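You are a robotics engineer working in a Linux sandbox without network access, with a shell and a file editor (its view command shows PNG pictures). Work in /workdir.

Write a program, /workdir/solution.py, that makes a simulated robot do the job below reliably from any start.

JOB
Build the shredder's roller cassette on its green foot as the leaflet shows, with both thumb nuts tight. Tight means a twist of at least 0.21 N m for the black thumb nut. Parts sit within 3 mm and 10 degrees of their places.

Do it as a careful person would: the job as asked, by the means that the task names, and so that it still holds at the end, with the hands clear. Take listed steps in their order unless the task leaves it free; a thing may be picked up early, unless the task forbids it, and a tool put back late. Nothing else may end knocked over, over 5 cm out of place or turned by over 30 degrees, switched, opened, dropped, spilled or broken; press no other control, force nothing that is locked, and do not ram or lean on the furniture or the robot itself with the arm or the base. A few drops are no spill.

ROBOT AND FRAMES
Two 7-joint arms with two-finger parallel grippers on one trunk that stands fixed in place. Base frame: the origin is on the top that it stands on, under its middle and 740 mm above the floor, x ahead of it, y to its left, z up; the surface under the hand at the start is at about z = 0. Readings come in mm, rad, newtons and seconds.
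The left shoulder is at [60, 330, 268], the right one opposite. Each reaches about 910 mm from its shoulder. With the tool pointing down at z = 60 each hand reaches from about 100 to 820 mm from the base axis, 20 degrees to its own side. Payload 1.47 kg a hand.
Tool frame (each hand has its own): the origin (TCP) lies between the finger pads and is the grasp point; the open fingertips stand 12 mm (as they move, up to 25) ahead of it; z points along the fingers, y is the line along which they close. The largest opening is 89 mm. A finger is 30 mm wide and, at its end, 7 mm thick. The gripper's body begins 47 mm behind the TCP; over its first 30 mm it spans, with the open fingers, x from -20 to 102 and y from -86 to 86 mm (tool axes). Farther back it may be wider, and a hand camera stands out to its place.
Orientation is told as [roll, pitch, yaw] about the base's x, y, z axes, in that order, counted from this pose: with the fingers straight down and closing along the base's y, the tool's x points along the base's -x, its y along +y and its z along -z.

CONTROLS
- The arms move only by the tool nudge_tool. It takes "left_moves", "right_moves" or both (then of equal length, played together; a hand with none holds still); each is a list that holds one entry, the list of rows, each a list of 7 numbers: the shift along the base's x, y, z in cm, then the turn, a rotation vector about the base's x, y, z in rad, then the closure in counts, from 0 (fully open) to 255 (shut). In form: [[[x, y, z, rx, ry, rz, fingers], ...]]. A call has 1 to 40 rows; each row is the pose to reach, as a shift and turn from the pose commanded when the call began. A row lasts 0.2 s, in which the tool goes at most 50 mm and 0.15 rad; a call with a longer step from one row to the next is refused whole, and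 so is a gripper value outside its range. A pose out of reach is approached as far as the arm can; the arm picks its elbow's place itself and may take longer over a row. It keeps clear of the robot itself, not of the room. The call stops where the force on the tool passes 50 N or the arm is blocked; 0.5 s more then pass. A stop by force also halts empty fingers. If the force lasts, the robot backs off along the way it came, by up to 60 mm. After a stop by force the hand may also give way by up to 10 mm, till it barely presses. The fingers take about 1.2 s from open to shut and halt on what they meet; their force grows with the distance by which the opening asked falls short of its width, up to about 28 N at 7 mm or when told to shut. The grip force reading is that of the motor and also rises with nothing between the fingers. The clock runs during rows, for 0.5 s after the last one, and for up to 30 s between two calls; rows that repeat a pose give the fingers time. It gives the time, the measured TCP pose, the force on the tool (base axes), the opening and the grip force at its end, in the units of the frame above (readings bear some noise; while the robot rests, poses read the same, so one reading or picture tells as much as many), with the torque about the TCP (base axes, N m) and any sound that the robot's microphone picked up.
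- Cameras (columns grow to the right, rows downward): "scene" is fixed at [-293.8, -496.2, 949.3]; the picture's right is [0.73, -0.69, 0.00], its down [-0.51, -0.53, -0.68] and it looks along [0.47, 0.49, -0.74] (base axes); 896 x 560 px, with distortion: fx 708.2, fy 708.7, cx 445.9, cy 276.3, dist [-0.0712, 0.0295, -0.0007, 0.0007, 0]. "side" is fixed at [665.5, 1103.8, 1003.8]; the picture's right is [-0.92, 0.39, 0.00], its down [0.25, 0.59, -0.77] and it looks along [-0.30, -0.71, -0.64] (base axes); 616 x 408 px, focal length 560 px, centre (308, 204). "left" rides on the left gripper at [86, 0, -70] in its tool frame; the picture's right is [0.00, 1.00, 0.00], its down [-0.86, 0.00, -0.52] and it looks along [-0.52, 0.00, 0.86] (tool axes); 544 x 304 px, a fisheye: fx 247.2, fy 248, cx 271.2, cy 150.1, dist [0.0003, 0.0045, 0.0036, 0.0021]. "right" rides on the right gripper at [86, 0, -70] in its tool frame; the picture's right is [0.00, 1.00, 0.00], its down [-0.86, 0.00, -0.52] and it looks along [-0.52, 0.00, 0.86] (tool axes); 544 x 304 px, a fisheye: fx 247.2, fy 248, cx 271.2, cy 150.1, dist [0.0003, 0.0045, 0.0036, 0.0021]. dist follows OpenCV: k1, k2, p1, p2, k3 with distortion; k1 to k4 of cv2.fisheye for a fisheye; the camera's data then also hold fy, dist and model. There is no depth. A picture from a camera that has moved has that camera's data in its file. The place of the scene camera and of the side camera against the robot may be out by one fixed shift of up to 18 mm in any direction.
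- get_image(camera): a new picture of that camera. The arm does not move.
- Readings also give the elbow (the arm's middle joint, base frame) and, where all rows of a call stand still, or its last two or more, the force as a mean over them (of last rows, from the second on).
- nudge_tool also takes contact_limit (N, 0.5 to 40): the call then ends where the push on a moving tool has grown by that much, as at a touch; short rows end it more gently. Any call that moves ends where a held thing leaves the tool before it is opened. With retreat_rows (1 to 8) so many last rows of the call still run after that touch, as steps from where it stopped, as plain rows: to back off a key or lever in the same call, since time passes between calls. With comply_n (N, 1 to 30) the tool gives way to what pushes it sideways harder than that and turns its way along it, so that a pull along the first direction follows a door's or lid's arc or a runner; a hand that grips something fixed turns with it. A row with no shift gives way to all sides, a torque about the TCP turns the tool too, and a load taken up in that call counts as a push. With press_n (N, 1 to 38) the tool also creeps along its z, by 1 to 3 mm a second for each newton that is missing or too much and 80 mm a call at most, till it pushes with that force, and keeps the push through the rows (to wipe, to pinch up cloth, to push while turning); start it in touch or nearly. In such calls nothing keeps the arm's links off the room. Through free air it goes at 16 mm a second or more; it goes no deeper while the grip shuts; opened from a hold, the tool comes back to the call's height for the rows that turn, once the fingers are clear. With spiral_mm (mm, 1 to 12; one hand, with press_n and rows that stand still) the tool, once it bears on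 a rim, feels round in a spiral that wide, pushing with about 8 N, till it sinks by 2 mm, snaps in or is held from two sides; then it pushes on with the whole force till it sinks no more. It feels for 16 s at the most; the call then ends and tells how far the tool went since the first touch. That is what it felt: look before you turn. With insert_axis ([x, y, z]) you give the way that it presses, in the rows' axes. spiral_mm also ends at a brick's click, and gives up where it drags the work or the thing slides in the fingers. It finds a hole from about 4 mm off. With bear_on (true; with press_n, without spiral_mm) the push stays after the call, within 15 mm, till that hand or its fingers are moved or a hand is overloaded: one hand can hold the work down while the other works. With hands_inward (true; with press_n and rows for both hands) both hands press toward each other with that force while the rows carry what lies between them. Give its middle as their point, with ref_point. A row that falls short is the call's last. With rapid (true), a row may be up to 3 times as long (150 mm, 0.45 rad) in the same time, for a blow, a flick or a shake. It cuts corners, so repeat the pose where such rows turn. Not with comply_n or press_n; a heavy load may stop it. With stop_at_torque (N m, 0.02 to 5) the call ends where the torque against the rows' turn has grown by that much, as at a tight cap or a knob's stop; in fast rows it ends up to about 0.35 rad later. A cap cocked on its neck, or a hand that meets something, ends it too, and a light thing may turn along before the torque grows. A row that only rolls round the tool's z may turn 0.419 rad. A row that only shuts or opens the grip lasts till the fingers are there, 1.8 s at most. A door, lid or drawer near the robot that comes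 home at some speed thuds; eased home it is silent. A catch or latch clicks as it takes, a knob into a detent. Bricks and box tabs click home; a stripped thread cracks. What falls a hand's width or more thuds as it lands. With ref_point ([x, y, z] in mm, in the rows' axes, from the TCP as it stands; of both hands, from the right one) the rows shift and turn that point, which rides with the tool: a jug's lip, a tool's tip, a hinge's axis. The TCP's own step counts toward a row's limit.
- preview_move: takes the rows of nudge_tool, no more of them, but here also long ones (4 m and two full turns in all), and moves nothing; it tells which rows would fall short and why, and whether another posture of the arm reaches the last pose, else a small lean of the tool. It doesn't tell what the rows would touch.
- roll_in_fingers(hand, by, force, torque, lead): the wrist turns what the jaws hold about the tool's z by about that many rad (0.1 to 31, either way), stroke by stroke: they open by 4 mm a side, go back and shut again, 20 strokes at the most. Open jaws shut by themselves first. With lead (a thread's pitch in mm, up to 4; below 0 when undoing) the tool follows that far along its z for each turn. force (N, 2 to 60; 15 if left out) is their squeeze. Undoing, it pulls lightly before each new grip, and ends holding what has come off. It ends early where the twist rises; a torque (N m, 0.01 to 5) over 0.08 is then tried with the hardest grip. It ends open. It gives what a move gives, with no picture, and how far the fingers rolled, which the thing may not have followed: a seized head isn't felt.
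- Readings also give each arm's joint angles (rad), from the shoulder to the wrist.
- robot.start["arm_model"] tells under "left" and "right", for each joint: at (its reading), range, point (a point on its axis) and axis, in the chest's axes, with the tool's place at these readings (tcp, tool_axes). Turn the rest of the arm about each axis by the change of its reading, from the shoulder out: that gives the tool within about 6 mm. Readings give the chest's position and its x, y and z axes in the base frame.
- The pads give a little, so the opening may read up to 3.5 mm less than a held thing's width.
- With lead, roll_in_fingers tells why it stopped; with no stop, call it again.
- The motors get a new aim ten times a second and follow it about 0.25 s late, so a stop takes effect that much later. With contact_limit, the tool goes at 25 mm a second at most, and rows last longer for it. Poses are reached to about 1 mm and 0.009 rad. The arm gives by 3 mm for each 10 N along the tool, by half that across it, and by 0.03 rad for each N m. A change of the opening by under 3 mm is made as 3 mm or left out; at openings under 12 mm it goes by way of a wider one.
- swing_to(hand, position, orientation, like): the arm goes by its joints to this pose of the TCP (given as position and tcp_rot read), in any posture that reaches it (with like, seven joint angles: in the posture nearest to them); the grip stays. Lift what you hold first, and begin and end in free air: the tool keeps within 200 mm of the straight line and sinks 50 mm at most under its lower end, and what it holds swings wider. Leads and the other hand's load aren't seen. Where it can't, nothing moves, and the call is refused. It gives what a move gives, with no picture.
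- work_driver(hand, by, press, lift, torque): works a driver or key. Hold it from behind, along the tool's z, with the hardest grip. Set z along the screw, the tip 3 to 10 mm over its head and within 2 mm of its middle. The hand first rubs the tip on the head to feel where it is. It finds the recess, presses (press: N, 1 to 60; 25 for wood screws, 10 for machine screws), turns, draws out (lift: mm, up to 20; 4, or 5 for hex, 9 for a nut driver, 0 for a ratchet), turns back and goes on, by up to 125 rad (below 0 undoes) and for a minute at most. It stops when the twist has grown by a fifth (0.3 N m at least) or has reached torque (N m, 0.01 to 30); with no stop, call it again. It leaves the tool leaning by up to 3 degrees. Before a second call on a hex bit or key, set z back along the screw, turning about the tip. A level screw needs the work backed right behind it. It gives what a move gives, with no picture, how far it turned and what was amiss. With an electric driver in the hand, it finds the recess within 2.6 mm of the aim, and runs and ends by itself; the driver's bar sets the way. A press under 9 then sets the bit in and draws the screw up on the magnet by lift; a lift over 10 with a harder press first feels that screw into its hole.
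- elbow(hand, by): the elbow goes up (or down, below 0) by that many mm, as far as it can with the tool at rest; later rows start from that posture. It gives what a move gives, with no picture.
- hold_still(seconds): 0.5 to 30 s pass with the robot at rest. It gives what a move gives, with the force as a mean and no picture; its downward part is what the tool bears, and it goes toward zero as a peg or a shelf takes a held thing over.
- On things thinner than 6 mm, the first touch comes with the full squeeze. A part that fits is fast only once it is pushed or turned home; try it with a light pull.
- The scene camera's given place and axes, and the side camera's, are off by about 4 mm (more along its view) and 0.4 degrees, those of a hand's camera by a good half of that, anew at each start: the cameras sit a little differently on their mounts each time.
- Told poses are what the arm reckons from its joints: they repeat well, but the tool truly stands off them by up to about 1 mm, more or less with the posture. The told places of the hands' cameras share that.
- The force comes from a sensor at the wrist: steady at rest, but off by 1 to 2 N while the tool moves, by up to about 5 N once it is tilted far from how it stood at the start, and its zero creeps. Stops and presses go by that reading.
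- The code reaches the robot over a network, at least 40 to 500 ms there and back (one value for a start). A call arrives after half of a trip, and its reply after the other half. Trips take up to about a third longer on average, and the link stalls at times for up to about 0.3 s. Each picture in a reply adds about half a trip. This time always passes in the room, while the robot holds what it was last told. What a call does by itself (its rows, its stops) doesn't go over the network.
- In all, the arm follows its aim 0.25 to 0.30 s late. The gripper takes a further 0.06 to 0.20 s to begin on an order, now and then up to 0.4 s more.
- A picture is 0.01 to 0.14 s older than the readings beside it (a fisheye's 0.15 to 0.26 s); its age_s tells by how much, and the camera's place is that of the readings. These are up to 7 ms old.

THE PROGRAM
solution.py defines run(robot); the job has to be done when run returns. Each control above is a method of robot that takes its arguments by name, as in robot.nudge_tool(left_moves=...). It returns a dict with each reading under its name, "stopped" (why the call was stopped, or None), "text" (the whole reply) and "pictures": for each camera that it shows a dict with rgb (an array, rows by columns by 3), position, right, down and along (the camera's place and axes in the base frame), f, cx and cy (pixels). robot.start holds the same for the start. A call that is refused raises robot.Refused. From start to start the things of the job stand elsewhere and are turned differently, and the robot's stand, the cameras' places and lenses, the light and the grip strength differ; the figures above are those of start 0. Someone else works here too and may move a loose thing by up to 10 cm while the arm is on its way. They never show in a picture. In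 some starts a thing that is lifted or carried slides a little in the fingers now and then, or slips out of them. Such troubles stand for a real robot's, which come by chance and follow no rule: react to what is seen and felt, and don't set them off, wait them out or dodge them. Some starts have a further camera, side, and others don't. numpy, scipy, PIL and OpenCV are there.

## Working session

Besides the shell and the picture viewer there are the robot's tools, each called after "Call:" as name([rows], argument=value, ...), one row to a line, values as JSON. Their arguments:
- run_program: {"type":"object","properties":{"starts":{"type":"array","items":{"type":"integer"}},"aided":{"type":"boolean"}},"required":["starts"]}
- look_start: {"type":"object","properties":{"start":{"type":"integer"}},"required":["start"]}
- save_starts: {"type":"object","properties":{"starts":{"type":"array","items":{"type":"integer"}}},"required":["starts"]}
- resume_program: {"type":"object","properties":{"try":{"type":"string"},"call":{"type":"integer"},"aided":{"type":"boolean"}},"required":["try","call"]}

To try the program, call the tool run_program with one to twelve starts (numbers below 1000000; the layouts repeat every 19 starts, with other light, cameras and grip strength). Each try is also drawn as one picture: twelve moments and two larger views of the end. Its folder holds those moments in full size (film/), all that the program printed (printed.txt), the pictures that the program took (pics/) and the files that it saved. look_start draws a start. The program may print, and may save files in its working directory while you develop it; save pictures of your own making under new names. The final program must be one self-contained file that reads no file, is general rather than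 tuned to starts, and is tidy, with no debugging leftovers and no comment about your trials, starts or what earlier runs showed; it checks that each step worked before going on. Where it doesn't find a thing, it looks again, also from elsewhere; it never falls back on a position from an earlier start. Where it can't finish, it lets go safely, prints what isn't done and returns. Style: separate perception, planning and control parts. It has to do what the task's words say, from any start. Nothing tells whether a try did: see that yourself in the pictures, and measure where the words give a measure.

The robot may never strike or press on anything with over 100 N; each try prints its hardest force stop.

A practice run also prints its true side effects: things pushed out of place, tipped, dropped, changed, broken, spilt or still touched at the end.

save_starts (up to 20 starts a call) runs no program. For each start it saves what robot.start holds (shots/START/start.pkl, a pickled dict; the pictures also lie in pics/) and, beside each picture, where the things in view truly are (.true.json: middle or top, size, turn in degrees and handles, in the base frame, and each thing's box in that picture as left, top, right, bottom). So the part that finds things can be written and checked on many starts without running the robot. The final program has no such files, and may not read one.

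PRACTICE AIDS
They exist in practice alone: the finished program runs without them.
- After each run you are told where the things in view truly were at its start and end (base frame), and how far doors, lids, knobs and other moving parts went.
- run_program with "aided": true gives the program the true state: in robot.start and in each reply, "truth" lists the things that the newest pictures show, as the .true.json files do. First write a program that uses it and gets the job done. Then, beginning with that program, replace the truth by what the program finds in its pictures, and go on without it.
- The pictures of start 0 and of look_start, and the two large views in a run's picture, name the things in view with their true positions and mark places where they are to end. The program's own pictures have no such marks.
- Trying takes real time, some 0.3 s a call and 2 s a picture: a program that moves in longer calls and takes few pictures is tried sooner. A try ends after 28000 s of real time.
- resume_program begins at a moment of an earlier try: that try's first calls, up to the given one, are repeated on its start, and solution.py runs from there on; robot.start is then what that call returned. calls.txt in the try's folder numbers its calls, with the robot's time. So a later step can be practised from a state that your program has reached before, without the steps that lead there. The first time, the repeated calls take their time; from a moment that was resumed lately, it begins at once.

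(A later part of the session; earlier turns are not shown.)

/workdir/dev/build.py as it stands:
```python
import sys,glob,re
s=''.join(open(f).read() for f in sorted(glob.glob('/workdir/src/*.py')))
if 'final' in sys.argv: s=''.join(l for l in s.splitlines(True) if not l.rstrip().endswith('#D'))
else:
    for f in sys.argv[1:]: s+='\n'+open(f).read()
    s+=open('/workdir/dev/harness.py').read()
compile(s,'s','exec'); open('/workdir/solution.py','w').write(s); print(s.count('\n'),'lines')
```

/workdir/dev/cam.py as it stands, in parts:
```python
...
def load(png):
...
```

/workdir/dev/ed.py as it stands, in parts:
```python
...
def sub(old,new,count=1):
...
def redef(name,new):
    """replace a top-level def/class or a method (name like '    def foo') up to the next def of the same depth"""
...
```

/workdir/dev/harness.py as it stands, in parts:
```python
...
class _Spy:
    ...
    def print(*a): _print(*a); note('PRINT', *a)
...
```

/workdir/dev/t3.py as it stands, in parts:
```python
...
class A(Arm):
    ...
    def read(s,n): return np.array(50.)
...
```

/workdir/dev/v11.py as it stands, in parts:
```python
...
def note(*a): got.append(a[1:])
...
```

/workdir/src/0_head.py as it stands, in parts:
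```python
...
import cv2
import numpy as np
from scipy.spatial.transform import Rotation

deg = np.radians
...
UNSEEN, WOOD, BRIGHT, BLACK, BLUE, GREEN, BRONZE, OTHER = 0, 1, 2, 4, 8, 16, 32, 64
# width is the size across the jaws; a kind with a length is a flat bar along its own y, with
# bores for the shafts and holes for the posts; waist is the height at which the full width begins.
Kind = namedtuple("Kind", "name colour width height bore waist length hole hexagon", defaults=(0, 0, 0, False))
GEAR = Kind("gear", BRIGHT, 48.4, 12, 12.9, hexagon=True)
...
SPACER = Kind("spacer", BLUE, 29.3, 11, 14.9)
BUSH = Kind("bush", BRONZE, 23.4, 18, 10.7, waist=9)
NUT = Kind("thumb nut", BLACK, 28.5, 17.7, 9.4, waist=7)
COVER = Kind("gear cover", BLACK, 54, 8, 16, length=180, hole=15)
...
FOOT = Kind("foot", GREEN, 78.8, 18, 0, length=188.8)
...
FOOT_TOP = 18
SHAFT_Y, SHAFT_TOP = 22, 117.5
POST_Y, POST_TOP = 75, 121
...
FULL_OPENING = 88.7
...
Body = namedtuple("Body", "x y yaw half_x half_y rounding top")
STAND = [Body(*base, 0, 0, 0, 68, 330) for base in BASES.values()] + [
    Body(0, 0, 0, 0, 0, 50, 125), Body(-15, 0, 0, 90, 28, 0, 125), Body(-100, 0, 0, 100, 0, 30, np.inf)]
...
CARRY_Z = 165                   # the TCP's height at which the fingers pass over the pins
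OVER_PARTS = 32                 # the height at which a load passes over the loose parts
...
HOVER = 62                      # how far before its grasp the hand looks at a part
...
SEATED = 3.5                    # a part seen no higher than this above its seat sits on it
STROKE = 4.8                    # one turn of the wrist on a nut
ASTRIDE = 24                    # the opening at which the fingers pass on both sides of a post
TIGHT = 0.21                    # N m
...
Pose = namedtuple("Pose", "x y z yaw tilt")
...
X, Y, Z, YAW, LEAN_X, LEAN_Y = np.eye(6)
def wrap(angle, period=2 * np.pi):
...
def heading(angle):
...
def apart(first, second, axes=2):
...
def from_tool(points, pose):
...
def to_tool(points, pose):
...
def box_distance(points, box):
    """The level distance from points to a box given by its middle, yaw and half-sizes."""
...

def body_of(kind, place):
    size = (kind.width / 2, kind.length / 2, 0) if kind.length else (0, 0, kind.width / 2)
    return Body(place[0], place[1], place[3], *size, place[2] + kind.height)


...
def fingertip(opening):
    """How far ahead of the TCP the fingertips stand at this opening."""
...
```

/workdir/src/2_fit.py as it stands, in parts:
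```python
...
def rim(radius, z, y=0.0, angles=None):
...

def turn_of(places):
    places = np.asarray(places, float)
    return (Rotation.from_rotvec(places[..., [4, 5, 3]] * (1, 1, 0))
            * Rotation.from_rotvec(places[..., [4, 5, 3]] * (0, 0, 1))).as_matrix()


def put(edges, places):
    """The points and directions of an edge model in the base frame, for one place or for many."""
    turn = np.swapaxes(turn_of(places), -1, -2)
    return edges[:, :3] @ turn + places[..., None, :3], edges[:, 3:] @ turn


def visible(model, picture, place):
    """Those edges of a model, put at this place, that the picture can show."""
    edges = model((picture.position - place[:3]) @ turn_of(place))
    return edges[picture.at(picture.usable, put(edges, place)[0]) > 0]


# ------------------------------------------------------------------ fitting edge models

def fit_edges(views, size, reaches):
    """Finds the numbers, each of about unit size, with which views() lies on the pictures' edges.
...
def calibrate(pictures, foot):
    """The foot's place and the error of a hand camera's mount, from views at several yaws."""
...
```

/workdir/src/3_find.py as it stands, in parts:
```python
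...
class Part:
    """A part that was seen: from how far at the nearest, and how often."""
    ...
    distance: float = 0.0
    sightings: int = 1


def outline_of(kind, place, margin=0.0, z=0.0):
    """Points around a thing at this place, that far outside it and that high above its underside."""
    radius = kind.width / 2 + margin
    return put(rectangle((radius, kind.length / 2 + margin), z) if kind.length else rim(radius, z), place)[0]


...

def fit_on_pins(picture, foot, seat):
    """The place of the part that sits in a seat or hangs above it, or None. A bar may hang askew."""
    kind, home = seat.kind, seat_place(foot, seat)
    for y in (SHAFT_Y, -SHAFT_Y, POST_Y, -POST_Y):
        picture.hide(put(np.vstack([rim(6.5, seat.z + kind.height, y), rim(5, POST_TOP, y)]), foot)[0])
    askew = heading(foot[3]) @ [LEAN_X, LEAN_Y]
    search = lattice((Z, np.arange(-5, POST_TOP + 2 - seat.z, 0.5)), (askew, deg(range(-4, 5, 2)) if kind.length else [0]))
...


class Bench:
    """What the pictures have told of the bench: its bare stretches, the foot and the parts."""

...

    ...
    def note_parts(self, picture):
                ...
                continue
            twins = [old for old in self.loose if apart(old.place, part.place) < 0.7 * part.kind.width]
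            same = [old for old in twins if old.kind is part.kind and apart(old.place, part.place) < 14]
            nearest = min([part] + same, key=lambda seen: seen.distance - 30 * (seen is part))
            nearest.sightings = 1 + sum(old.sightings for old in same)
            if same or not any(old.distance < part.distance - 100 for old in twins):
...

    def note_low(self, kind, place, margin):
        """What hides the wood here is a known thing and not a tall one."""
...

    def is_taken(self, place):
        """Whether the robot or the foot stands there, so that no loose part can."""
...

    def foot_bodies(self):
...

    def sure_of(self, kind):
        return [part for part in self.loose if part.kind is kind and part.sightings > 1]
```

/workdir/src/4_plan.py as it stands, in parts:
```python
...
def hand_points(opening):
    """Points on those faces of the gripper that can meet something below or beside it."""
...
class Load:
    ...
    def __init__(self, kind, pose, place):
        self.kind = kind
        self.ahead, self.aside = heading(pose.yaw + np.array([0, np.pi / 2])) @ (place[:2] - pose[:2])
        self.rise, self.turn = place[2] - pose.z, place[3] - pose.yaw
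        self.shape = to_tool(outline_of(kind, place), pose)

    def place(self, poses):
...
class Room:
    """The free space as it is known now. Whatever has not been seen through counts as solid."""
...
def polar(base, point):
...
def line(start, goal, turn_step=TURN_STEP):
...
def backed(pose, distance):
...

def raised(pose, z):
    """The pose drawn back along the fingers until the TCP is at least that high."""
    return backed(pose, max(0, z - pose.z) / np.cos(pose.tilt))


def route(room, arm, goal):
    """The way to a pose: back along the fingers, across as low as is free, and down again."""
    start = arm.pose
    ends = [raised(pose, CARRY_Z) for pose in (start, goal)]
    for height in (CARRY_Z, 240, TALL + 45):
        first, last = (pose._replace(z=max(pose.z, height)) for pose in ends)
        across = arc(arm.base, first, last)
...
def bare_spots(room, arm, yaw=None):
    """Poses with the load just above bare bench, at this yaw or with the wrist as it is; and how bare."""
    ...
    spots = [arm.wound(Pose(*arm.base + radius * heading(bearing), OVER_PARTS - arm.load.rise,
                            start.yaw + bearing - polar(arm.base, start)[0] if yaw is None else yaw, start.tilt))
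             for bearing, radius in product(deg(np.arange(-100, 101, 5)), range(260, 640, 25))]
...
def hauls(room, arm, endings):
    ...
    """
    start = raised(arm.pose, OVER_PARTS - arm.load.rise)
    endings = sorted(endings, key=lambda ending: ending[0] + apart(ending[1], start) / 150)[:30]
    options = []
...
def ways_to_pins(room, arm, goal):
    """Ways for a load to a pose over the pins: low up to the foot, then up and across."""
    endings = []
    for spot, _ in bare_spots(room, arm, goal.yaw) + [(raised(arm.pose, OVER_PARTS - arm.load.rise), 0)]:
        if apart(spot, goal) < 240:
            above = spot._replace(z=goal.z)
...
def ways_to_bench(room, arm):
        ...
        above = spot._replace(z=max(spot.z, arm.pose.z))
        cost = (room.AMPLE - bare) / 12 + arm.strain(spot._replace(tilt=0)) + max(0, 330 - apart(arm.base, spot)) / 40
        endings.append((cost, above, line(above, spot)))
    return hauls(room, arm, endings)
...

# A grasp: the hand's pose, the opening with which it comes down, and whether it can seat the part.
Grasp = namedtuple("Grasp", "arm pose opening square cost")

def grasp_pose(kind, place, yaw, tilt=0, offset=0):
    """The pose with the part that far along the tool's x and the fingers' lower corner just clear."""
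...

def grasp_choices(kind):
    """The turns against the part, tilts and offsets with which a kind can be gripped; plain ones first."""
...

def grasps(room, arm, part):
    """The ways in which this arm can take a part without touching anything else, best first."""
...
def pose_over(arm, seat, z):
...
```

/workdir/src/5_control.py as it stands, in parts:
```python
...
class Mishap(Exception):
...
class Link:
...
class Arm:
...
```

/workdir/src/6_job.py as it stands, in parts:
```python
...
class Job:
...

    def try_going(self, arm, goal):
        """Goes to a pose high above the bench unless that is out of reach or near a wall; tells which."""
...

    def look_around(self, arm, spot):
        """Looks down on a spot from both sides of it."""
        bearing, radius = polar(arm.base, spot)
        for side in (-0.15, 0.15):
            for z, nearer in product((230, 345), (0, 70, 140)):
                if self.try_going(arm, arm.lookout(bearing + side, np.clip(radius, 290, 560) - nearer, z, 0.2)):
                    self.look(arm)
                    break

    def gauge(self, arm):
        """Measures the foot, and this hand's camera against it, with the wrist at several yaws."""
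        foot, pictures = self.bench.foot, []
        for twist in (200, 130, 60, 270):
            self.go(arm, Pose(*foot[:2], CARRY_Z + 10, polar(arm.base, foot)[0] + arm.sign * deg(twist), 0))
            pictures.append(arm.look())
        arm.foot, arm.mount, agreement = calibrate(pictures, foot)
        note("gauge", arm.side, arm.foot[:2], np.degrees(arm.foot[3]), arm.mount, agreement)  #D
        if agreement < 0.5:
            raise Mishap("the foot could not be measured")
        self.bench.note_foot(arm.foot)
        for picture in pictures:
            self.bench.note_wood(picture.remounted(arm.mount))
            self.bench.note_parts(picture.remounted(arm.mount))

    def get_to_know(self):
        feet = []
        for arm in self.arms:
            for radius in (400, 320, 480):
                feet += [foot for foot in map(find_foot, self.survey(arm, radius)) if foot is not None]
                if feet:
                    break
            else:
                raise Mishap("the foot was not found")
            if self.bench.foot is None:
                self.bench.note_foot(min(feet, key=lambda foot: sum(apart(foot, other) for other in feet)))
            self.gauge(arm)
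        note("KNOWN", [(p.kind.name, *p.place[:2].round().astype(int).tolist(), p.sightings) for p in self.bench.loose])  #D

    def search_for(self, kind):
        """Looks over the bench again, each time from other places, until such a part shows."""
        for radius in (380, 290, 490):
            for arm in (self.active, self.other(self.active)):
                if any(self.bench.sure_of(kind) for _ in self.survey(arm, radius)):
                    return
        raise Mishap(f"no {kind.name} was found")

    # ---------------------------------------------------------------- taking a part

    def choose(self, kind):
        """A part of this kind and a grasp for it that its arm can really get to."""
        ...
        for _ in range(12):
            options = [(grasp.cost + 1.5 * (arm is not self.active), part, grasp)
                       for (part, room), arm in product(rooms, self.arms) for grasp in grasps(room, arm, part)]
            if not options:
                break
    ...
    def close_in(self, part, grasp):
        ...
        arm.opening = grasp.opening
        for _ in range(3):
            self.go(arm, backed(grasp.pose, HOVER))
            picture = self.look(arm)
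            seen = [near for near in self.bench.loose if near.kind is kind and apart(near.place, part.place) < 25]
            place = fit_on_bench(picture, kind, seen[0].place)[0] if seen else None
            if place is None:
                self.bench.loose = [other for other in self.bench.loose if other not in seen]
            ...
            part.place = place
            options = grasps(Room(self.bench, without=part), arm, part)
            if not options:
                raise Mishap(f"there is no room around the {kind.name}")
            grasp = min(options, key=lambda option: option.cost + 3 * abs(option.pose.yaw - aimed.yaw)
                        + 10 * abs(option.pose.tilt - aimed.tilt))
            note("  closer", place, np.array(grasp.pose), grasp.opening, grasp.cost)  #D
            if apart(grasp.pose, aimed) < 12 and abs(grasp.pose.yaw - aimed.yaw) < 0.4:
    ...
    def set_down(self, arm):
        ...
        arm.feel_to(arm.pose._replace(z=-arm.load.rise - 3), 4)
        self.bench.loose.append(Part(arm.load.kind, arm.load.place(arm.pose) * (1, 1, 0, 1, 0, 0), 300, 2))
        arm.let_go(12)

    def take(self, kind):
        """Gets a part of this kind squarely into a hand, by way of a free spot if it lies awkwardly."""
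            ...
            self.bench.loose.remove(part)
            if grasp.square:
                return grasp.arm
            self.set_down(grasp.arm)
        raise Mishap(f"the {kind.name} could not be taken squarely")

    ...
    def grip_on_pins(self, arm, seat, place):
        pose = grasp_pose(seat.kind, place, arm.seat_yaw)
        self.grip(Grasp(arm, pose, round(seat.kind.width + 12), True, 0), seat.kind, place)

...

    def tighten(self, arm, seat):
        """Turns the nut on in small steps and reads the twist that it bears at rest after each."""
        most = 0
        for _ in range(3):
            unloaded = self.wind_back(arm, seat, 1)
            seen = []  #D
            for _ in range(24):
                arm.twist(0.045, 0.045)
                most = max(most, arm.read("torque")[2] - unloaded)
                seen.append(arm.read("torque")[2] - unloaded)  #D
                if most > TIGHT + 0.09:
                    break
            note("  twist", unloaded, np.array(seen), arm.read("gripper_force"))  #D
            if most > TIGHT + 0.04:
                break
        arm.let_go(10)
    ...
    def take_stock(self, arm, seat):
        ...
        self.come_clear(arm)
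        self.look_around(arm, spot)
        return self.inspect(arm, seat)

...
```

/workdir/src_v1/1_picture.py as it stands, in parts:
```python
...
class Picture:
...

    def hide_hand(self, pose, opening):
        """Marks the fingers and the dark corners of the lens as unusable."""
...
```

```bash
cd /workdir && cp -r src src_v2
cd dev && cat > e5.py <<'E'
from ed import *
# ---------------- head
sub('''# bores for the shafts and holes for the posts; waist is the height at which the full width begins.
Kind = namedtuple("Kind", "name colour width height bore waist length hole hexagon", defaults=(0, 0, 0, False))''',
'''# bores for the shafts and holes for the posts; below its waist a kind has only a narrower neck.
Kind = namedtuple("Kind", "name colour width height bore waist neck length hole hexagon", defaults=(0, 0, 0, 0, False))''')
sub("10.7, waist=9)","10.7, waist=9, neck=16)")
sub("9.4, waist=7)","9.4, waist=7, neck=16)")
sub('''def body_of(kind, place):
    size = (kind.width / 2, kind.length / 2, 0) if kind.length else (0, 0, kind.width / 2)
    return Body(place[0], place[1], place[3], *size, place[2] + kind.height)
''','''def turn_of(places):
    places = np.asarray(places, float)
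    return (Rotation.from_rotvec(places[..., [4, 5, 3]] * (1, 1, 0))
            * Rotation.from_rotvec(places[..., [4, 5, 3]] * (0, 0, 1))).as_matrix()


def blocks_of(kind, place):
    """Points on the edges of the one or two convex blocks that make up a thing at this place."""
    plan = heading(deg(np.arange(0, 360, 15)))
    if kind.length:
        plan = plan / abs(plan).max(1, keepdims=True) * (1, kind.length / kind.width)
    sizes = [(kind.width, kind.waist, kind.height), (kind.neck, 0, kind.waist)][:1 + bool(kind.waist)]
    blocks = [[(*point * width / 2, z) for z in ends for point in plan] for width, *ends in sizes]
    return np.array(blocks) @ turn_of(place).T + place[:3]


def body_of(kind, place):
    points = np.vstack(blocks_of(kind, place))
    size = (kind.width / 2, kind.length / 2, 0) if kind.length else (0, 0, kind.width / 2)
    return Body(*points.mean(0)[:2], place[3], *size, points[:, 2].max())
''')
sub('''def turn_of(places):
    places = np.asarray(places, float)
    return (Rotation.from_rotvec(places[..., [4, 5, 3]] * (1, 1, 0))
            * Rotation.from_rotvec(places[..., [4, 5, 3]] * (0, 0, 1))).as_matrix()


def put(''','def put(')
sub("import numpy as np\n","import numpy as np\nfrom scipy import ndimage\n")
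sub('''ASTRIDE = 24 ''','''TILT_RANGE = (-0.6, 0.9)        # how far the hand can tilt with its fingertips on the bench
ASTRIDE = 24 ''')
# ---------------- perception
sub('''    sightings: int = 1

''','''    sightings: int = 1

    @property
    def flat(self):
        """Whether it lies on the bench the right way up."""
        return not self.place[[2, 4, 5]].any()

''')
sub('''    for y in (SHAFT_Y, -SHAFT_Y, POST_Y, -POST_Y):
        picture.hide(put(np.vstack([rim(6.5, seat.z + kind.height, y), rim(5, POST_TOP, y)]), foot)[0])
''','''    picture = picture.without(pins_of(foot, seat.z + kind.height))
''')
sub('''def fit_on_pins(''','''def pins_of(foot, z):
    """Points around each shaft and each post from this height up."""
    return [put(np.vstack([rim(6.5, z, y), rim(5, POST_TOP, y)]), foot)[0] for y in (SHAFT_Y, -SHAFT_Y, POST_Y, -POST_Y)]


def fit_on_pins(''')
sub('''    def hide_hand(self''','''    def without(self, bodies):
        """The same picture with these convex bodies hidden."""
        other = copy.copy(self)
        other.usable = self.usable.copy()
        for points in bodies:
            other.hide(points)
        return other

    def hide_hand(self''')
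sub('''class Bench:''','''def stray_spots(views, kind, grid):
    """The middles of the lumps, in a grid of points 4 mm apart, that the views agree on as a stray part."""
    votes = np.array([picture.at(evidence, grid) for picture, evidence in views])
    lumps, count = ndimage.label((votes.sum(0) >= 2) & (votes.min(0) >= 0))
    cells = sorted((grid[lumps == index] for index in range(1, count + 1)), key=len, reverse=True)
    return [points.mean(0) for points in cells if 16 * len(np.unique(points[:, :2], axis=0)) > 6 * kind.width]


def likeness(views, kind, place):
    """How well the outline of a part at this place covers the evidence; it should not float or sink."""
    blocks, shares = blocks_of(kind, place), []
    for picture, evidence in views:
        pixels = picture.project(blocks)
        drawn = np.zeros(evidence.shape, np.uint8)
        for corners in pixels:
            middle = corners.mean(0)
            corners = corners - 0.5 * (corners - middle) / np.linalg.norm(corners - middle, axis=1, keepdims=True).clip(1)
            cv2.fillConvexPoly(drawn, cv2.convexHull((16 * corners).astype(np.int32)), 1, shift=4)
        scale = picture.focal[0] / apart(place, picture.position, 3)
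        shares.append(evidence[drawn > 0].sum() / scale ** 2)
    lowest = blocks[..., 2].min()
    return np.mean(shares) / (kind.width * (kind.length or 0.8 * kind.width)) + 0.05 * min(lowest, 0) - 0.004 * min(lowest, 12)


def fit_stray(views, kind, spot):
    """The place of a part that may lie any way up near a spot, or None."""
    def place_at(numbers):
        place = numbers * (1, 1, 1, 0.04, 0.04, 0.04)
        return place - np.r_[turn_of(place)[:, 2] * (kind.waist + kind.height) / 2, 0, 0, 0]

    def climb(numbers, steps):
        best = likeness(views, kind, place_at(numbers))
        for step, way in product(steps, [X, Y, Z, LEAN_X, LEAN_Y, YAW][:5 + bool(kind.length)]):
            for change in (step * way, -step * way):
                while (merit := likeness(views, kind, place_at(numbers + change))) > best:
                    best, numbers = merit, numbers + change
        return best, numbers

    if kind.length:
        turns = [(yaw, 0, 0) for yaw in deg(np.arange(0, 180, 15))]
    else:
        turns = [(0, 0, 0), (0, np.pi, 0)] + [(0, *lean * heading(bearing))
                                             for lean in (0.5, np.pi / 2) for bearing in deg(np.arange(0, 360, 45))]
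    rough = sorted((climb(np.r_[spot, np.divide(turn, 0.04)], (4, 2)) for turn in turns), key=lambda fit: -fit[0])
    fine = sorted((climb(numbers, (4, 2, 2, 1, 1, 0.5)) for _, numbers in rough[:5]), key=lambda fit: -fit[0])
    note("  stray", kind.name, spot, [(round(m, 2), place_at(n).round(1)[2], round(np.degrees(np.arccos(turn_of(place_at(n))[2, 2])))) for m, n in fine])  #D
    merit, place = fine[0][0], place_at(fine[0][1])
    middle, upright = blocks_of(kind, place)[0].mean(0), turn_of(place)[2, 2]
    if (upright if kind.waist else abs(upright)) > 0.98 and middle[2] < (kind.waist + kind.height) / 2 + 3.5:
        place = np.r_[middle[:2], 0, place[3], 0, 0]
    return place if merit > 0.35 else None


class Bench:''')
sub('''            twins = [old for old in self.loose if apart(old.place, part.place) < 0.7 * part.kind.width]
''','''            twins = [old for old in self.loose if apart(old.place, part.place) < 0.7 * part.kind.width]
            if not all(old.flat for old in twins):
                continue
''')
sub('''    def sure_of(self, kind):''','''    def evidence(self, picture, kind):
        """The picture, and per pixel: 1 for a part of this kind that isn't known yet, -1 against, or 0."""
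        alike = [part for part in self.loose + self.built + [Part(FOOT, self.foot)] if part.kind.colour & kind.colour]
        known = [block for part in alike for block in blocks_of(part.kind, part.place)]
        known += pins_of(self.foot, max([FOOT_TOP] + [part.place[2] for part in self.built]))
        against = np.isin(picture.colours, (WOOD, BRIGHT, BLUE, GREEN, BRONZE))
        evidence = np.select([picture.without(known).usable == 0, picture.colours & kind.colour > 0, against], [0, 1, -1])
        return picture, evidence.astype(np.float32)

    def suspects(self, pictures, kind):
        """Spots where these pictures show a kind's colour on what was bare bench."""
        grid = self.grid + (0, 0, 10)
        grid[(self.clear[0] == 0) | self.is_taken(grid), 2] = 2000
        return stray_spots([self.evidence(picture, kind) for picture in pictures], kind, grid)

    def note_stray(self, pictures, kind, spot):
        """Enters the part that close views of a spot show there, however it lies; tells whether they do."""
        views = [self.evidence(picture, kind) for picture in pictures]
        grid = np.stack([ground_grid(spot[:2] - 110, spot[:2] + 110, 4, z) for z in range(2, 135, 4)])
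        for middle in stray_spots(views, kind, grid.reshape(len(grid), -1, grid.shape[2], 3))[:2]:
            place = fit_stray(views, kind, middle)
            if place is not None:
                self.loose.append(Part(kind, place, 250, 2))
                self.note_low(kind, place, 14)
                return True
        return False

    def sure_of(self, kind):''')
sub("grid.reshape(len(grid), -1, grid.shape[2], 3))[:2]","grid)[:2]")
redef('    def is_taken','''
    def is_taken(self, places):
        """Whether the robot or the foot stands there, so that no loose part can lie flat."""
        return np.any([box_distance(places[..., :2], body) < body.rounding + 8
                       for body in STAND + self.foot_bodies()[:2]], axis=0)
''')
# ---------------- planning
sub('''        self.kind = kind
        self.ahead,''','''        self.kind, self.tilt = kind, pose.tilt
        self.ahead,''')
sub('''        self.shape = to_tool(outline_of(kind, place), pose)
''','''        self.shape = to_tool(np.vstack(blocks_of(kind, place)), pose)

    def carry_at(self, tilt):
        """From now on the part is to be carried with the hand at another tilt."""
        points = from_tool(self.shape, Pose(0, 0, 0, 0, tilt))
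        self.tilt, self.ahead, self.rise = tilt, points[:, 0].mean(), points[:, 2].min()
''')
redef('def raised','''
def raised(pose, z):
    """The pose drawn back along the fingers, or more steeply, until the TCP is at least that high."""
    rise = max(0, z - pose.z)
    return backed(pose, min(rise / np.cos(pose.tilt), 65 / max(abs(np.sin(pose.tilt)), 0.01)))._replace(z=pose.z + rise)


def lifted(arm):
    """The pose in which the load is off what it lay on, and above the loose parts."""
    return raised(arm.pose, max(OVER_PARTS - arm.load.rise, arm.pose.z + 15))
''')
sub("if yaw is None else yaw, start.tilt))","if yaw is None else yaw, arm.load.tilt))")
sub("    start = raised(arm.pose, OVER_PARTS - arm.load.rise)\n","    start = lifted(arm)\n")
sub("[(raised(arm.pose, OVER_PARTS - arm.load.rise), 0)]","[(lifted(arm), 0)]")
sub('''    endings = []
    for spot, bare in bare_spots(room, arm):
        above = spot._replace(z=max(spot.z, arm.pose.z))''','''    endings, height = [], lifted(arm).z
    for spot, bare in bare_spots(room, arm):
        above = spot._replace(z=max(spot.z, height))''')
sub('''        cost = (room.AMPLE - bare) / 12 + arm.strain(spot._replace(tilt=0)) + max(0, 330 - apart(arm.base, spot)) / 40
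''','''        cost = (room.AMPLE - bare) / 12 + arm.strain(spot._replace(tilt=0)) + arm.strain(spot)
        cost += max(0, 330 - apart(arm.base, spot)) / 40
''')
sub('''# A grasp: the hand's pose, the opening with which it comes down, and whether it can seat the part.
Grasp = namedtuple("Grasp", "arm pose opening square cost")''','''# A grasp: the hand's pose, the opening with which it comes down, and the tilt at which it has to
# put the part on the bench again; None if it holds the part squarely and can seat it.
Grasp = namedtuple("Grasp", "arm pose opening down_at cost")''')
redef('def grasp_choices','''
def flat_choices(arm, part):
    """Costs, poses and tilts for putting down, for gripping a part that lies flat."""
    kind, tilts = part.kind, (-0.22, 0.22, -0.44, 0.44)
    if kind.length:
        turns, ways = deg([90, 270]), list(product((0, *tilts), range(-80, 81, 10)))
    else:
        turns = deg(np.arange(0, 360, 20 if kind is GEAR else 15))
        ways = [(0, 0), (0, -8), (0, 8)] + [(tilt, -8 * np.sign(tilt)) for tilt in tilts]
    for turn, (tilt, offset) in product(turns, ways):
        pose = arm.wound(grasp_pose(kind, part.place, part.place[3] + turn, tilt, offset))
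        if not tilt and (abs(offset) < 65 if kind.length else not offset):
            yield abs(offset) / 20 + abs(pose.yaw - arm.seat_yaw) / 3, pose, None
        else:
            yield abs(offset) / 20 + 4 * abs(tilt) + 6, pose, tilt


def righting_choices(arm, part):
    """The same for a part that leans, is tipped over or lies on something: tilting the hand rights it."""
    kind, turn = part.kind, turn_of(part.place)
    along = turn[:2, 1 if kind.length else 2]
    floor = blocks_of(kind, part.place)[..., 2].min()
    yaws = [yaw for yaw in polar((0, 0), along)[0] + deg(np.arange(0, 360, 15))
            if abs(along @ heading(yaw + np.pi / 2)) < 0.16]
    slides = range(-75, 76, 25) if kind.length else [0]
    for yaw, tilt, slide, shift, depth in product(yaws, np.arange(-0.6, 0.9, 0.2), slides, range(-8, 9, 4), (6, 2)):
        middle = part.place[:3] + turn @ (0, slide, (kind.waist + kind.height) / 2)
        tips = Pose(*middle[:2] + shift * heading(yaw), max(middle[2] - depth, floor + 1.5 + 15 * abs(np.sin(tilt))), yaw, tilt)
        aside, _, ahead = to_tool(middle, tips)
        if abs(aside) < 11 and ahead < 1.5:
            pitch = wrap(np.arctan2(turn[:2, 2] @ heading(yaw), turn[2, 2]), np.pi * (1 + bool(kind.waist)))
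            down_at = np.clip(tilt - pitch, *TILT_RANGE)
            cost = 12 * abs(pitch + down_at - tilt) + abs(tilt) + abs(down_at) + (abs(aside) + 2 * ahead + abs(slide)) / 10
            yield cost, arm.wound(backed(tips, fingertip(kind.width))), down_at
''')
redef('def grasps','''
def best_grasp(room, arm, part, like=None):
    """The best way for this arm to take a part without touching anything else, or None."""
    choices = [(cost + arm.strain(pose) + (3 * abs(pose.yaw - like.yaw) + 10 * abs(pose.tilt - like.tilt) if like else 0),
                pose, down_at) for cost, pose, down_at in (flat_choices if part.flat else righting_choices)(arm, part)]
    found = []
    for cost, pose, down_at in sorted(choices, key=lambda choice: choice[0]):
        if cost + 1 > min([grasp.cost for grasp in found], default=80):
            break
        for spare in (16, 9, 5):
            opening = round(part.kind.width + spare)
            clearance = room.clearance([pose, backed(pose, 70)][:1 + bool(pose.tilt)], hand_points(opening))
            if clearance > 1.5:
                found.append(Grasp(arm, pose, opening, down_at, cost + 12 / clearance + 16 / spare))
                break
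    return min(found, key=lambda grasp: grasp.cost, default=None)
''')
# ---------------- job
redef('    def look_around','''
    def look_around(self, arm, spot):
        """Pictures that look down on a spot from both sides of it."""
        bearing, radius = polar(arm.base, spot)
        for side in (-0.15, 0.15):
            for z, nearer in product((260, 345), (0, 70, 140)):
                if self.try_going(arm, arm.lookout(bearing + side, np.clip(radius, 290, 560) - nearer, z, 0.1)):
                    yield self.look(arm)
                    break

    def circle(self, arm, spot):
        """Close pictures of a spot with the wrist at several yaws."""
        self.hand_over_to(arm)
        bearing, radius = polar(arm.base, spot)
        above = arm.base + max(radius, 200) * heading(bearing)
        return [arm.look() for twist in deg([60, 130, 200, 270])
                if self.try_going(arm, Pose(*above, CARRY_Z + 10, bearing + arm.sign * twist, 0), margin=10)]

    def examine(self, kind, spots):
        """Looks closely at one spot after the other until one shows a stray part; tells whether one did."""
        for spot in spots[:4]:
            arm = min(self.arms, key=lambda arm: abs(apart(arm.base, spot) - 380) - 150 * (arm is self.active))
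            pictures = self.circle(arm, spot)
            if len(pictures) > 1 and self.bench.note_stray(pictures, kind, spot):
                note("  STRAY", kind.name, self.bench.loose[-1].place)  #D
                return True
        return False

    def track_down(self, kind, spot):
        """Finds a part that was missed, lost or let go near a spot, however it lies now."""
        self.bench.loose = [part for part in self.bench.loose if part.kind is not kind or apart(part.place, spot) > 40]
        known = list(self.bench.loose)
        pictures = list(self.look_around(self.active, spot))
        newcomers = [part for part in self.bench.loose if not any(
            old.kind is part.kind and apart(old.place, part.place) < 14 for old in known)]
        self.bench.loose = [part for part in self.bench.loose if part not in newcomers]
        spots = self.bench.suspects(pictures, kind) if pictures else []
        spots += [self.bench.foot] * (apart(spot, self.bench.foot) < 220)
        self.examine(kind, sorted(spots, key=lambda near: apart(near, spot) + 100 * (near is self.bench.foot)))
''')
redef('    def try_going','''
    def try_going(self, arm, goal, margin=30):
        """Goes to a pose high above the bench unless that is out of reach or near a wall; tells which."""
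        room = Room(self.bench)
        way = route(room, arm, goal)
        high = way[way[:, 2] > goal.z - 15]
        if room.clearance(high[len(high) // 3:], arm.shape) < margin or not self.can_go(arm, way):
            return False
        arm.travel(way)
        return True
''')
sub('''        foot, pictures = self.bench.foot, []
        for twist in (200, 130, 60, 270):
            self.go(arm, Pose(*foot[:2], CARRY_Z + 10, polar(arm.base, foot)[0] + arm.sign * deg(twist), 0))
            pictures.append(arm.look())
        arm.foot, arm.mount, agreement = calibrate(pictures, foot)
''','''        foot, pictures = self.bench.foot, []
        for twist in (200, 130, 60, 270):
            self.go(arm, Pose(*foot[:2], CARRY_Z + 10, polar(arm.base, foot)[0] + arm.sign * deg(twist), 0))
            pictures.append(arm.look())
        arm.foot, arm.mount, agreement = calibrate(pictures, foot)
''')
redef('    def search_for','''
    def search_for(self, kind):
        """Looks over the bench again, each time from other places, until such a part shows."""
        for radius, arm in product((380, 290, 490), (self.active, self.other(self.active))):
            pictures = list(self.survey(arm, radius))
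            self.bench.loose = [part for part in self.bench.loose if part.kind is not kind or part.sightings > 1]
            if self.bench.sure_of(kind) or pictures and self.examine(kind, self.bench.suspects(pictures, kind)):
                return
        if not self.examine(kind, [self.bench.foot]):
            raise Mishap(f"no {kind.name} was found")
''')
sub('''            options = [(grasp.cost + 1.5 * (arm is not self.active), part, grasp)
                       for (part, room), arm in product(rooms, self.arms) for grasp in grasps(room, arm, part)]
''','''            options = [(grasp.cost + 1.5 * (arm is not self.active) + 100 * part.flat, part, grasp)
                       for (part, room), arm in product(rooms, self.arms) if (grasp := best_grasp(room, arm, part))]
''')
sub('''            self.go(arm, backed(grasp.pose, HOVER))
            picture = self.look(arm)
''','''            self.go(arm, backed(grasp.pose, HOVER))
            if not part.flat:
                return part, grasp
            picture = self.look(arm)
''')
sub('''            options = grasps(Room(self.bench, without=part), arm, part)
            if not options:
                raise Mishap(f"there is no room around the {kind.name}")
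            grasp = min(options, key=lambda option: option.cost + 3 * abs(option.pose.yaw - aimed.yaw)
                        + 10 * abs(option.pose.tilt - aimed.tilt))
''','''            grasp = best_grasp(Room(self.bench, without=part), arm, part, like=aimed)
            if grasp is None:
                raise Mishap(f"there is no room around the {kind.name}")
''')
sub("seen = [near for near in self.bench.loose if near.kind is kind and apart(near.place, part.place) < 25]",
    "seen = [near for near in self.bench.loose if near.kind is kind and near.flat and apart(near.place, part.place) < 25]")
sub('''        self.bench.loose.append(Part(arm.load.kind, arm.load.place(arm.pose) * (1, 1, 0, 1, 0, 0), 300, 2))
        arm.let_go(12)
''','''        self.bench.loose.append(Part(arm.load.kind, arm.load.place(arm.pose) * (1, 1, 0, 1, 0, 0), 300, 2))
        arm.let_go(12)
        arm.travel(line(arm.pose, backed(arm.pose, 35)))
''')
sub('''        for _ in range(3):
            part, grasp = self.choose(kind)''','''        for _ in range(6):
            part, grasp = self.choose(kind)''')
sub('''            if grasp.square:
                return grasp.arm
            self.set_down(grasp.arm)
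''','''            if grasp.down_at is None:
                return grasp.arm
            if not part.flat:
                note("  righting", np.array(grasp.pose), grasp.down_at, grasp.cost)  #D
                grasp.arm.load.carry_at(grasp.down_at)
            self.set_down(grasp.arm)
            if not part.flat:
                self.track_down(kind, self.bench.loose[-1].place)
''')
sub("round(seat.kind.width + 12), True, 0)","round(seat.kind.width + 12), None, 0)")
sub('''        self.look_around(arm, spot)
        return self.inspect(arm, seat)''','''        place = self.inspect(arm, seat) if apart(spot, arm.foot) < 150 else None
        if place is None:
            self.track_down(seat.kind, spot)
        return place''')
redef('    def tighten','''
    def tighten(self, arm, seat):
        """Turns the nut on slowly until the wrist feels the twist. It aims high, and lower if the pads slip."""
        for aim in TIGHT + np.array([0.09, 0.06, 0.04, 0.04, 0.03, 0.03, 0.02, 0.02, 0.01, 0.01]):
            unloaded = self.wind_back(arm, seat, 1)
            reached = arm.twist(1.9, 0.05, stop_at_torque=max(0.05, float(aim + unloaded - arm.read("torque")[2])))
            note("  twist", aim, reached, unloaded, arm.read("gripper_force"))  #D
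            if reached:
                break
        arm.let_go(10)
        place = self.inspect(arm, seat)
        if not reached or place is None or place[2] > seat.z + SEATED:
            raise Mishap("the thumb nut is not tight on the end plate")
        print(f"A thumb nut is tightened to {aim:.2f} N m.")
''')
E
python3 e5.py && cat > x_drop.py <<'E'
# practice only: lets each part go once, somewhere on its way, to see how the recovery copes
_thread_on = Job.thread_on; _dropped = {}; _rng = None
def _thread(self, arm, seat):
    global _rng
    if _rng is None: _rng = np.random.default_rng(int(abs(self.link.reading['time'] * 10)))
    if _dropped.get(seat, 0) >= DROPS.get(seat.kind.name, 1): return _thread_on(self, arm, seat)
    _dropped[seat] = _dropped.get(seat, 0) + 1
    way = next(w for w in ways_to_pins(Room(self.bench), arm, pose_over(arm, seat, POST_TOP + 12)) if self.can_go(arm, w))[:40]
    k = int(_rng.integers(3, max(4, int(len(way) * UPTO) - 1)))
    rows = arm.rows(way[:k + 3]); key = next(iter(rows))
    for row in rows[key][0][k:]: row[6] = float(max(0, (FULL_OPENING - seat.kind.width - 5) / 0.349))
    self.link.call('nudge_tool', **rows); arm.parked = False
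    arm.load = None; arm.opening = seat.kind.width + 5
    note('DROP', seat.kind.name, k, len(way), np.round(way[k][:3] - np.r_[arm.foot[:2], 0]))
    raise Mishap('(practice drop)')
Job.thread_on = _thread
_note_stray = Bench.note_stray; _cases = []
def _ns(self, pictures, kind, spot):
    b = copy.copy(self); b.loose = copy.deepcopy(self.loose); b.built = list(self.built); b.clear = None; b.grid = None
    ok = _note_stray(self, pictures, kind, spot)
    note('  CASE', len(_cases), ok)
    ps = []
    for p in pictures:
        ps.append(dict(rgb=p.smooth.clip(0, 255).astype(np.uint8), **{k: getattr(p, k) for k in ('position', 'axes', 'focal', 'centre', 'fisheye', 'dist', 'usable', 'colours')}))
    _cases.append(1)
    pickle.dump(dict(pictures=ps, kind=kind.name, spot=np.array(spot), foot=self.foot, found=self.loose[-1].place if ok else None, truth=_TRUTH[0],
        loose=[(p.kind.name, p.place) for p in b.loose], built=[(p.kind.name, p.place) for p in b.built]), open(f'case{len(_cases) - 1:02d}.pkl', 'wb'))
    return ok
Bench.note_stray = _ns
_TRUTH = [None]; _look = Arm.look
def _lk(self):
    p = _look(self); _TRUTH[0] = self.link.robot.shots[-1]['truth']; return p
Arm.look = _lk
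Job.screw_down = lambda self, arm, seat: None
Job.tighten = lambda self, arm, seat: (arm.let_go(10), arm.travel(line(arm.pose, raised(arm.pose, CARRY_Z))))
DROPS, UPTO = {}, 1.0
E
cat > x_d1.py <<'E'
_leaflet = leaflet
def leaflet(): s = _leaflet(); return [s[2], s[13], s[14], s[15], s[16], s[17]]
DROPS = {'gear cover': 0, 'end plate': 1, 'bush': 2, 'thumb nut': 2}
E
cd .. && python3 dev/build.py && cd dev && python3 v11.py 025_start1 | head -20; grep -n "grasps(" ../src/*.py; cat t3.py | head -30
```

```text
1735 lines
('bush', False) 4 min [ 0.12  0.   -5.2   0.03] max [ 0.3   0.   16.01  0.03]
('bush', True) 2 min [ 0.89  1.   -0.07  0.12] max [0.95 1.   0.91 0.13]
('end plate', False) 1 min [ 0.39  0.   -4.13  1.93] max [ 0.39  0.   -4.13  1.93]
('end plate', True) 1 min [ 0.93  1.   -0.32 -0.14] max [ 0.93  1.   -0.32 -0.14]
('gear', False) 1 min [  0.23   0.3  103.27  -0.04] max [  0.23   0.3  103.27  -0.04]
('gear', True) 2 min [ 0.98  1.   -0.45 -0.04] max [ 0.98  1.    0.23 -0.02]
('gear cover', False) 1 min [ 0.34  0.   32.26 -0.05] max [ 0.34  0.   32.26 -0.05]
('gear cover', True) 1 min [0.98 0.96 1.   0.19] max [0.98 0.96 1.   0.19]
    start1 33 0 [0.98 0.96 1.   0.19]
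('ring', False) 10 min [ 0.08  0.03 -7.08 -0.08] max [ 0.44  1.   57.99  0.06]
('ring', True) 5 min [ 0.66  1.   -1.09 -0.2 ] max [0.97 1.   0.62 0.19]
    start1 36 0 [ 0.72  1.    0.62 -0.2 ]
    start1 61 0 [ 0.66  1.   -0.01 -0.18]
('spacer', False) 10 min [ 0.03  0.    5.24 -0.03] max [ 0.44  0.23 82.19  0.04]
('spacer', True) 5 min [ 0.8   0.77 -0.5  -0.08] max [0.96 0.85 1.61 0.1 ]
('thumb nut', True) 2 min [ 0.9   1.   -0.13 -0.05] max [ 0.97  1.    0.06 -0.05]
from dbg import *
np.set_printoptions(precision=1,suppress=True,linewidth=200)
R=Run('022_start0'); job=R.job; b=job.bench
for i in range(24):
    a,p,sh=R.pic(i); b.note_wood(p); b.note_parts(p)
b.note_foot(R.arms['left'].foot); print([(p.kind.name,p.place[:2]) for p in b.loose if p.sightings==1])
class A(Arm):
    pose=None; opening=50
    def read(s,n): return np.array(50.)
im=cv2.cvtColor(b.clear[0]*90+b.clear[3]*60,cv2.COLOR_GRAY2RGB); im=cv2.resize(im,None,fx=4,fy=4,interpolation=cv2.INTER_NEAREST)
px=lambda P:np.round(np.asarray(P)[...,1::-1]+(1100,300)).astype(np.int32)
for p in b.loose: cv2.polylines(im,[px(outline_of(p.kind,p.place))],True,(255,255,255))
cv2.polylines(im,[px(outline_of(FOOT,b.foot))],True,(0,255,0))
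seats={s.kind:s for s in leaflet()}
for part in [p for p in b.loose if p.sightings>1]:
    t0=time.time(); room=Room(b,without=part); G=[]
    for s in BASES:
        a=A(None,s); a.foot=b.foot; G+=grasps(room,a,part)
    t1=time.time(); g=min(G,key=lambda g:g.cost); a=g.arm; a.pose=g.pose; a.opening=part.kind.width; a.load=Load(part.kind,g.pose,part.place)
    w=next(ways_to_pins(room,a,pose_over(a,seats[part.kind],133)) if g.square else ways_to_bench(room,a),None)
    print(part.kind.name,a.side,g.square,np.array(g.pose),'%.1f'%g.cost,'%.1f %.1fs'%(t1-t0,time.time()-t1),None if w is None else (len(w),round(room.fall_risk(a.load,w),1),np.abs(np.diff(w[:,:3],axis=0)).max().round(),np.linalg.norm(np.diff(w[:,:3],axis=0),axis=1).max().round()))
    if w is not None:
        cv2.polylines(im,[px(w)],False,(255,80,80) if g.square else (80,160,255))
        for q in w: cv2.circle(im,tuple(px(q).tolist()),2,(255,255,0) if q[2]>70 else (255,80,80),-1)
cv2.imwrite('/workdir/tmp/a.png',im[250:1050,500:1750,::-1])
```

```bash
cd /workdir && ls . src dev runs | head -120 && wc -l src/*.py
```

```text
.:
dev
pics
runs
shots
solution.py
src
src_v1
src_v2
start0
tmp

dev:
ba.py
ba2.py
build.py
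cam.py
dbg.py
e1.py
e2.py
e3.py
e4.py
e5.py
ed.py
fit.py
fitfoot.py
harness.py
lg.sh
lib.py
mont.py
s1.py
s2.py
show.py
t1.py
t2.py
t3.py
v1.py
v10.py
v11.py
v12.py
v2.py
v3.py
v4.py
v5.py
v6.py
v7.py
v8.py
v9.py
x1.py
x2.py
x3.py
x4.py
x5.py
x6.py
x7.py
x8.py
x9.py
x_cal.py
x_d1.py
x_drop.py
x_first.py
x_nut.py
xh.py
xlib.py

runs:
002_start0
003_start0
004_start0
005_start0
006_start0
007_start0
008_start0
009_start0
010_start0
011_start0
012_start0
013_start0
014_start0
015_start0
016_start0
017_start0
018_start0
019_start11
019_start15
019_start7
020_start1
020_start10
020_start11
020_start12
020_start15
020_start16
020_start17
020_start2
020_start4
020_start7
021_start2
022_start0
022_start2
022_start4
023_start12
023_start15
023_start7
024_start0
024_start4
024_start7
025_start1
025_start15
025_start3
025_start4
025_start5
025_start6
025_start7
025_start8
026_start10
026_start15
026_start2
026_start3
026_start7
  169 src/0_head.py
  131 src/1_picture.py
  161 src/2_fit.py
  302 src/3_find.py
  293 src/4_plan.py
  191 src/5_control.py
  443 src/6_job.py
 1690 total
```

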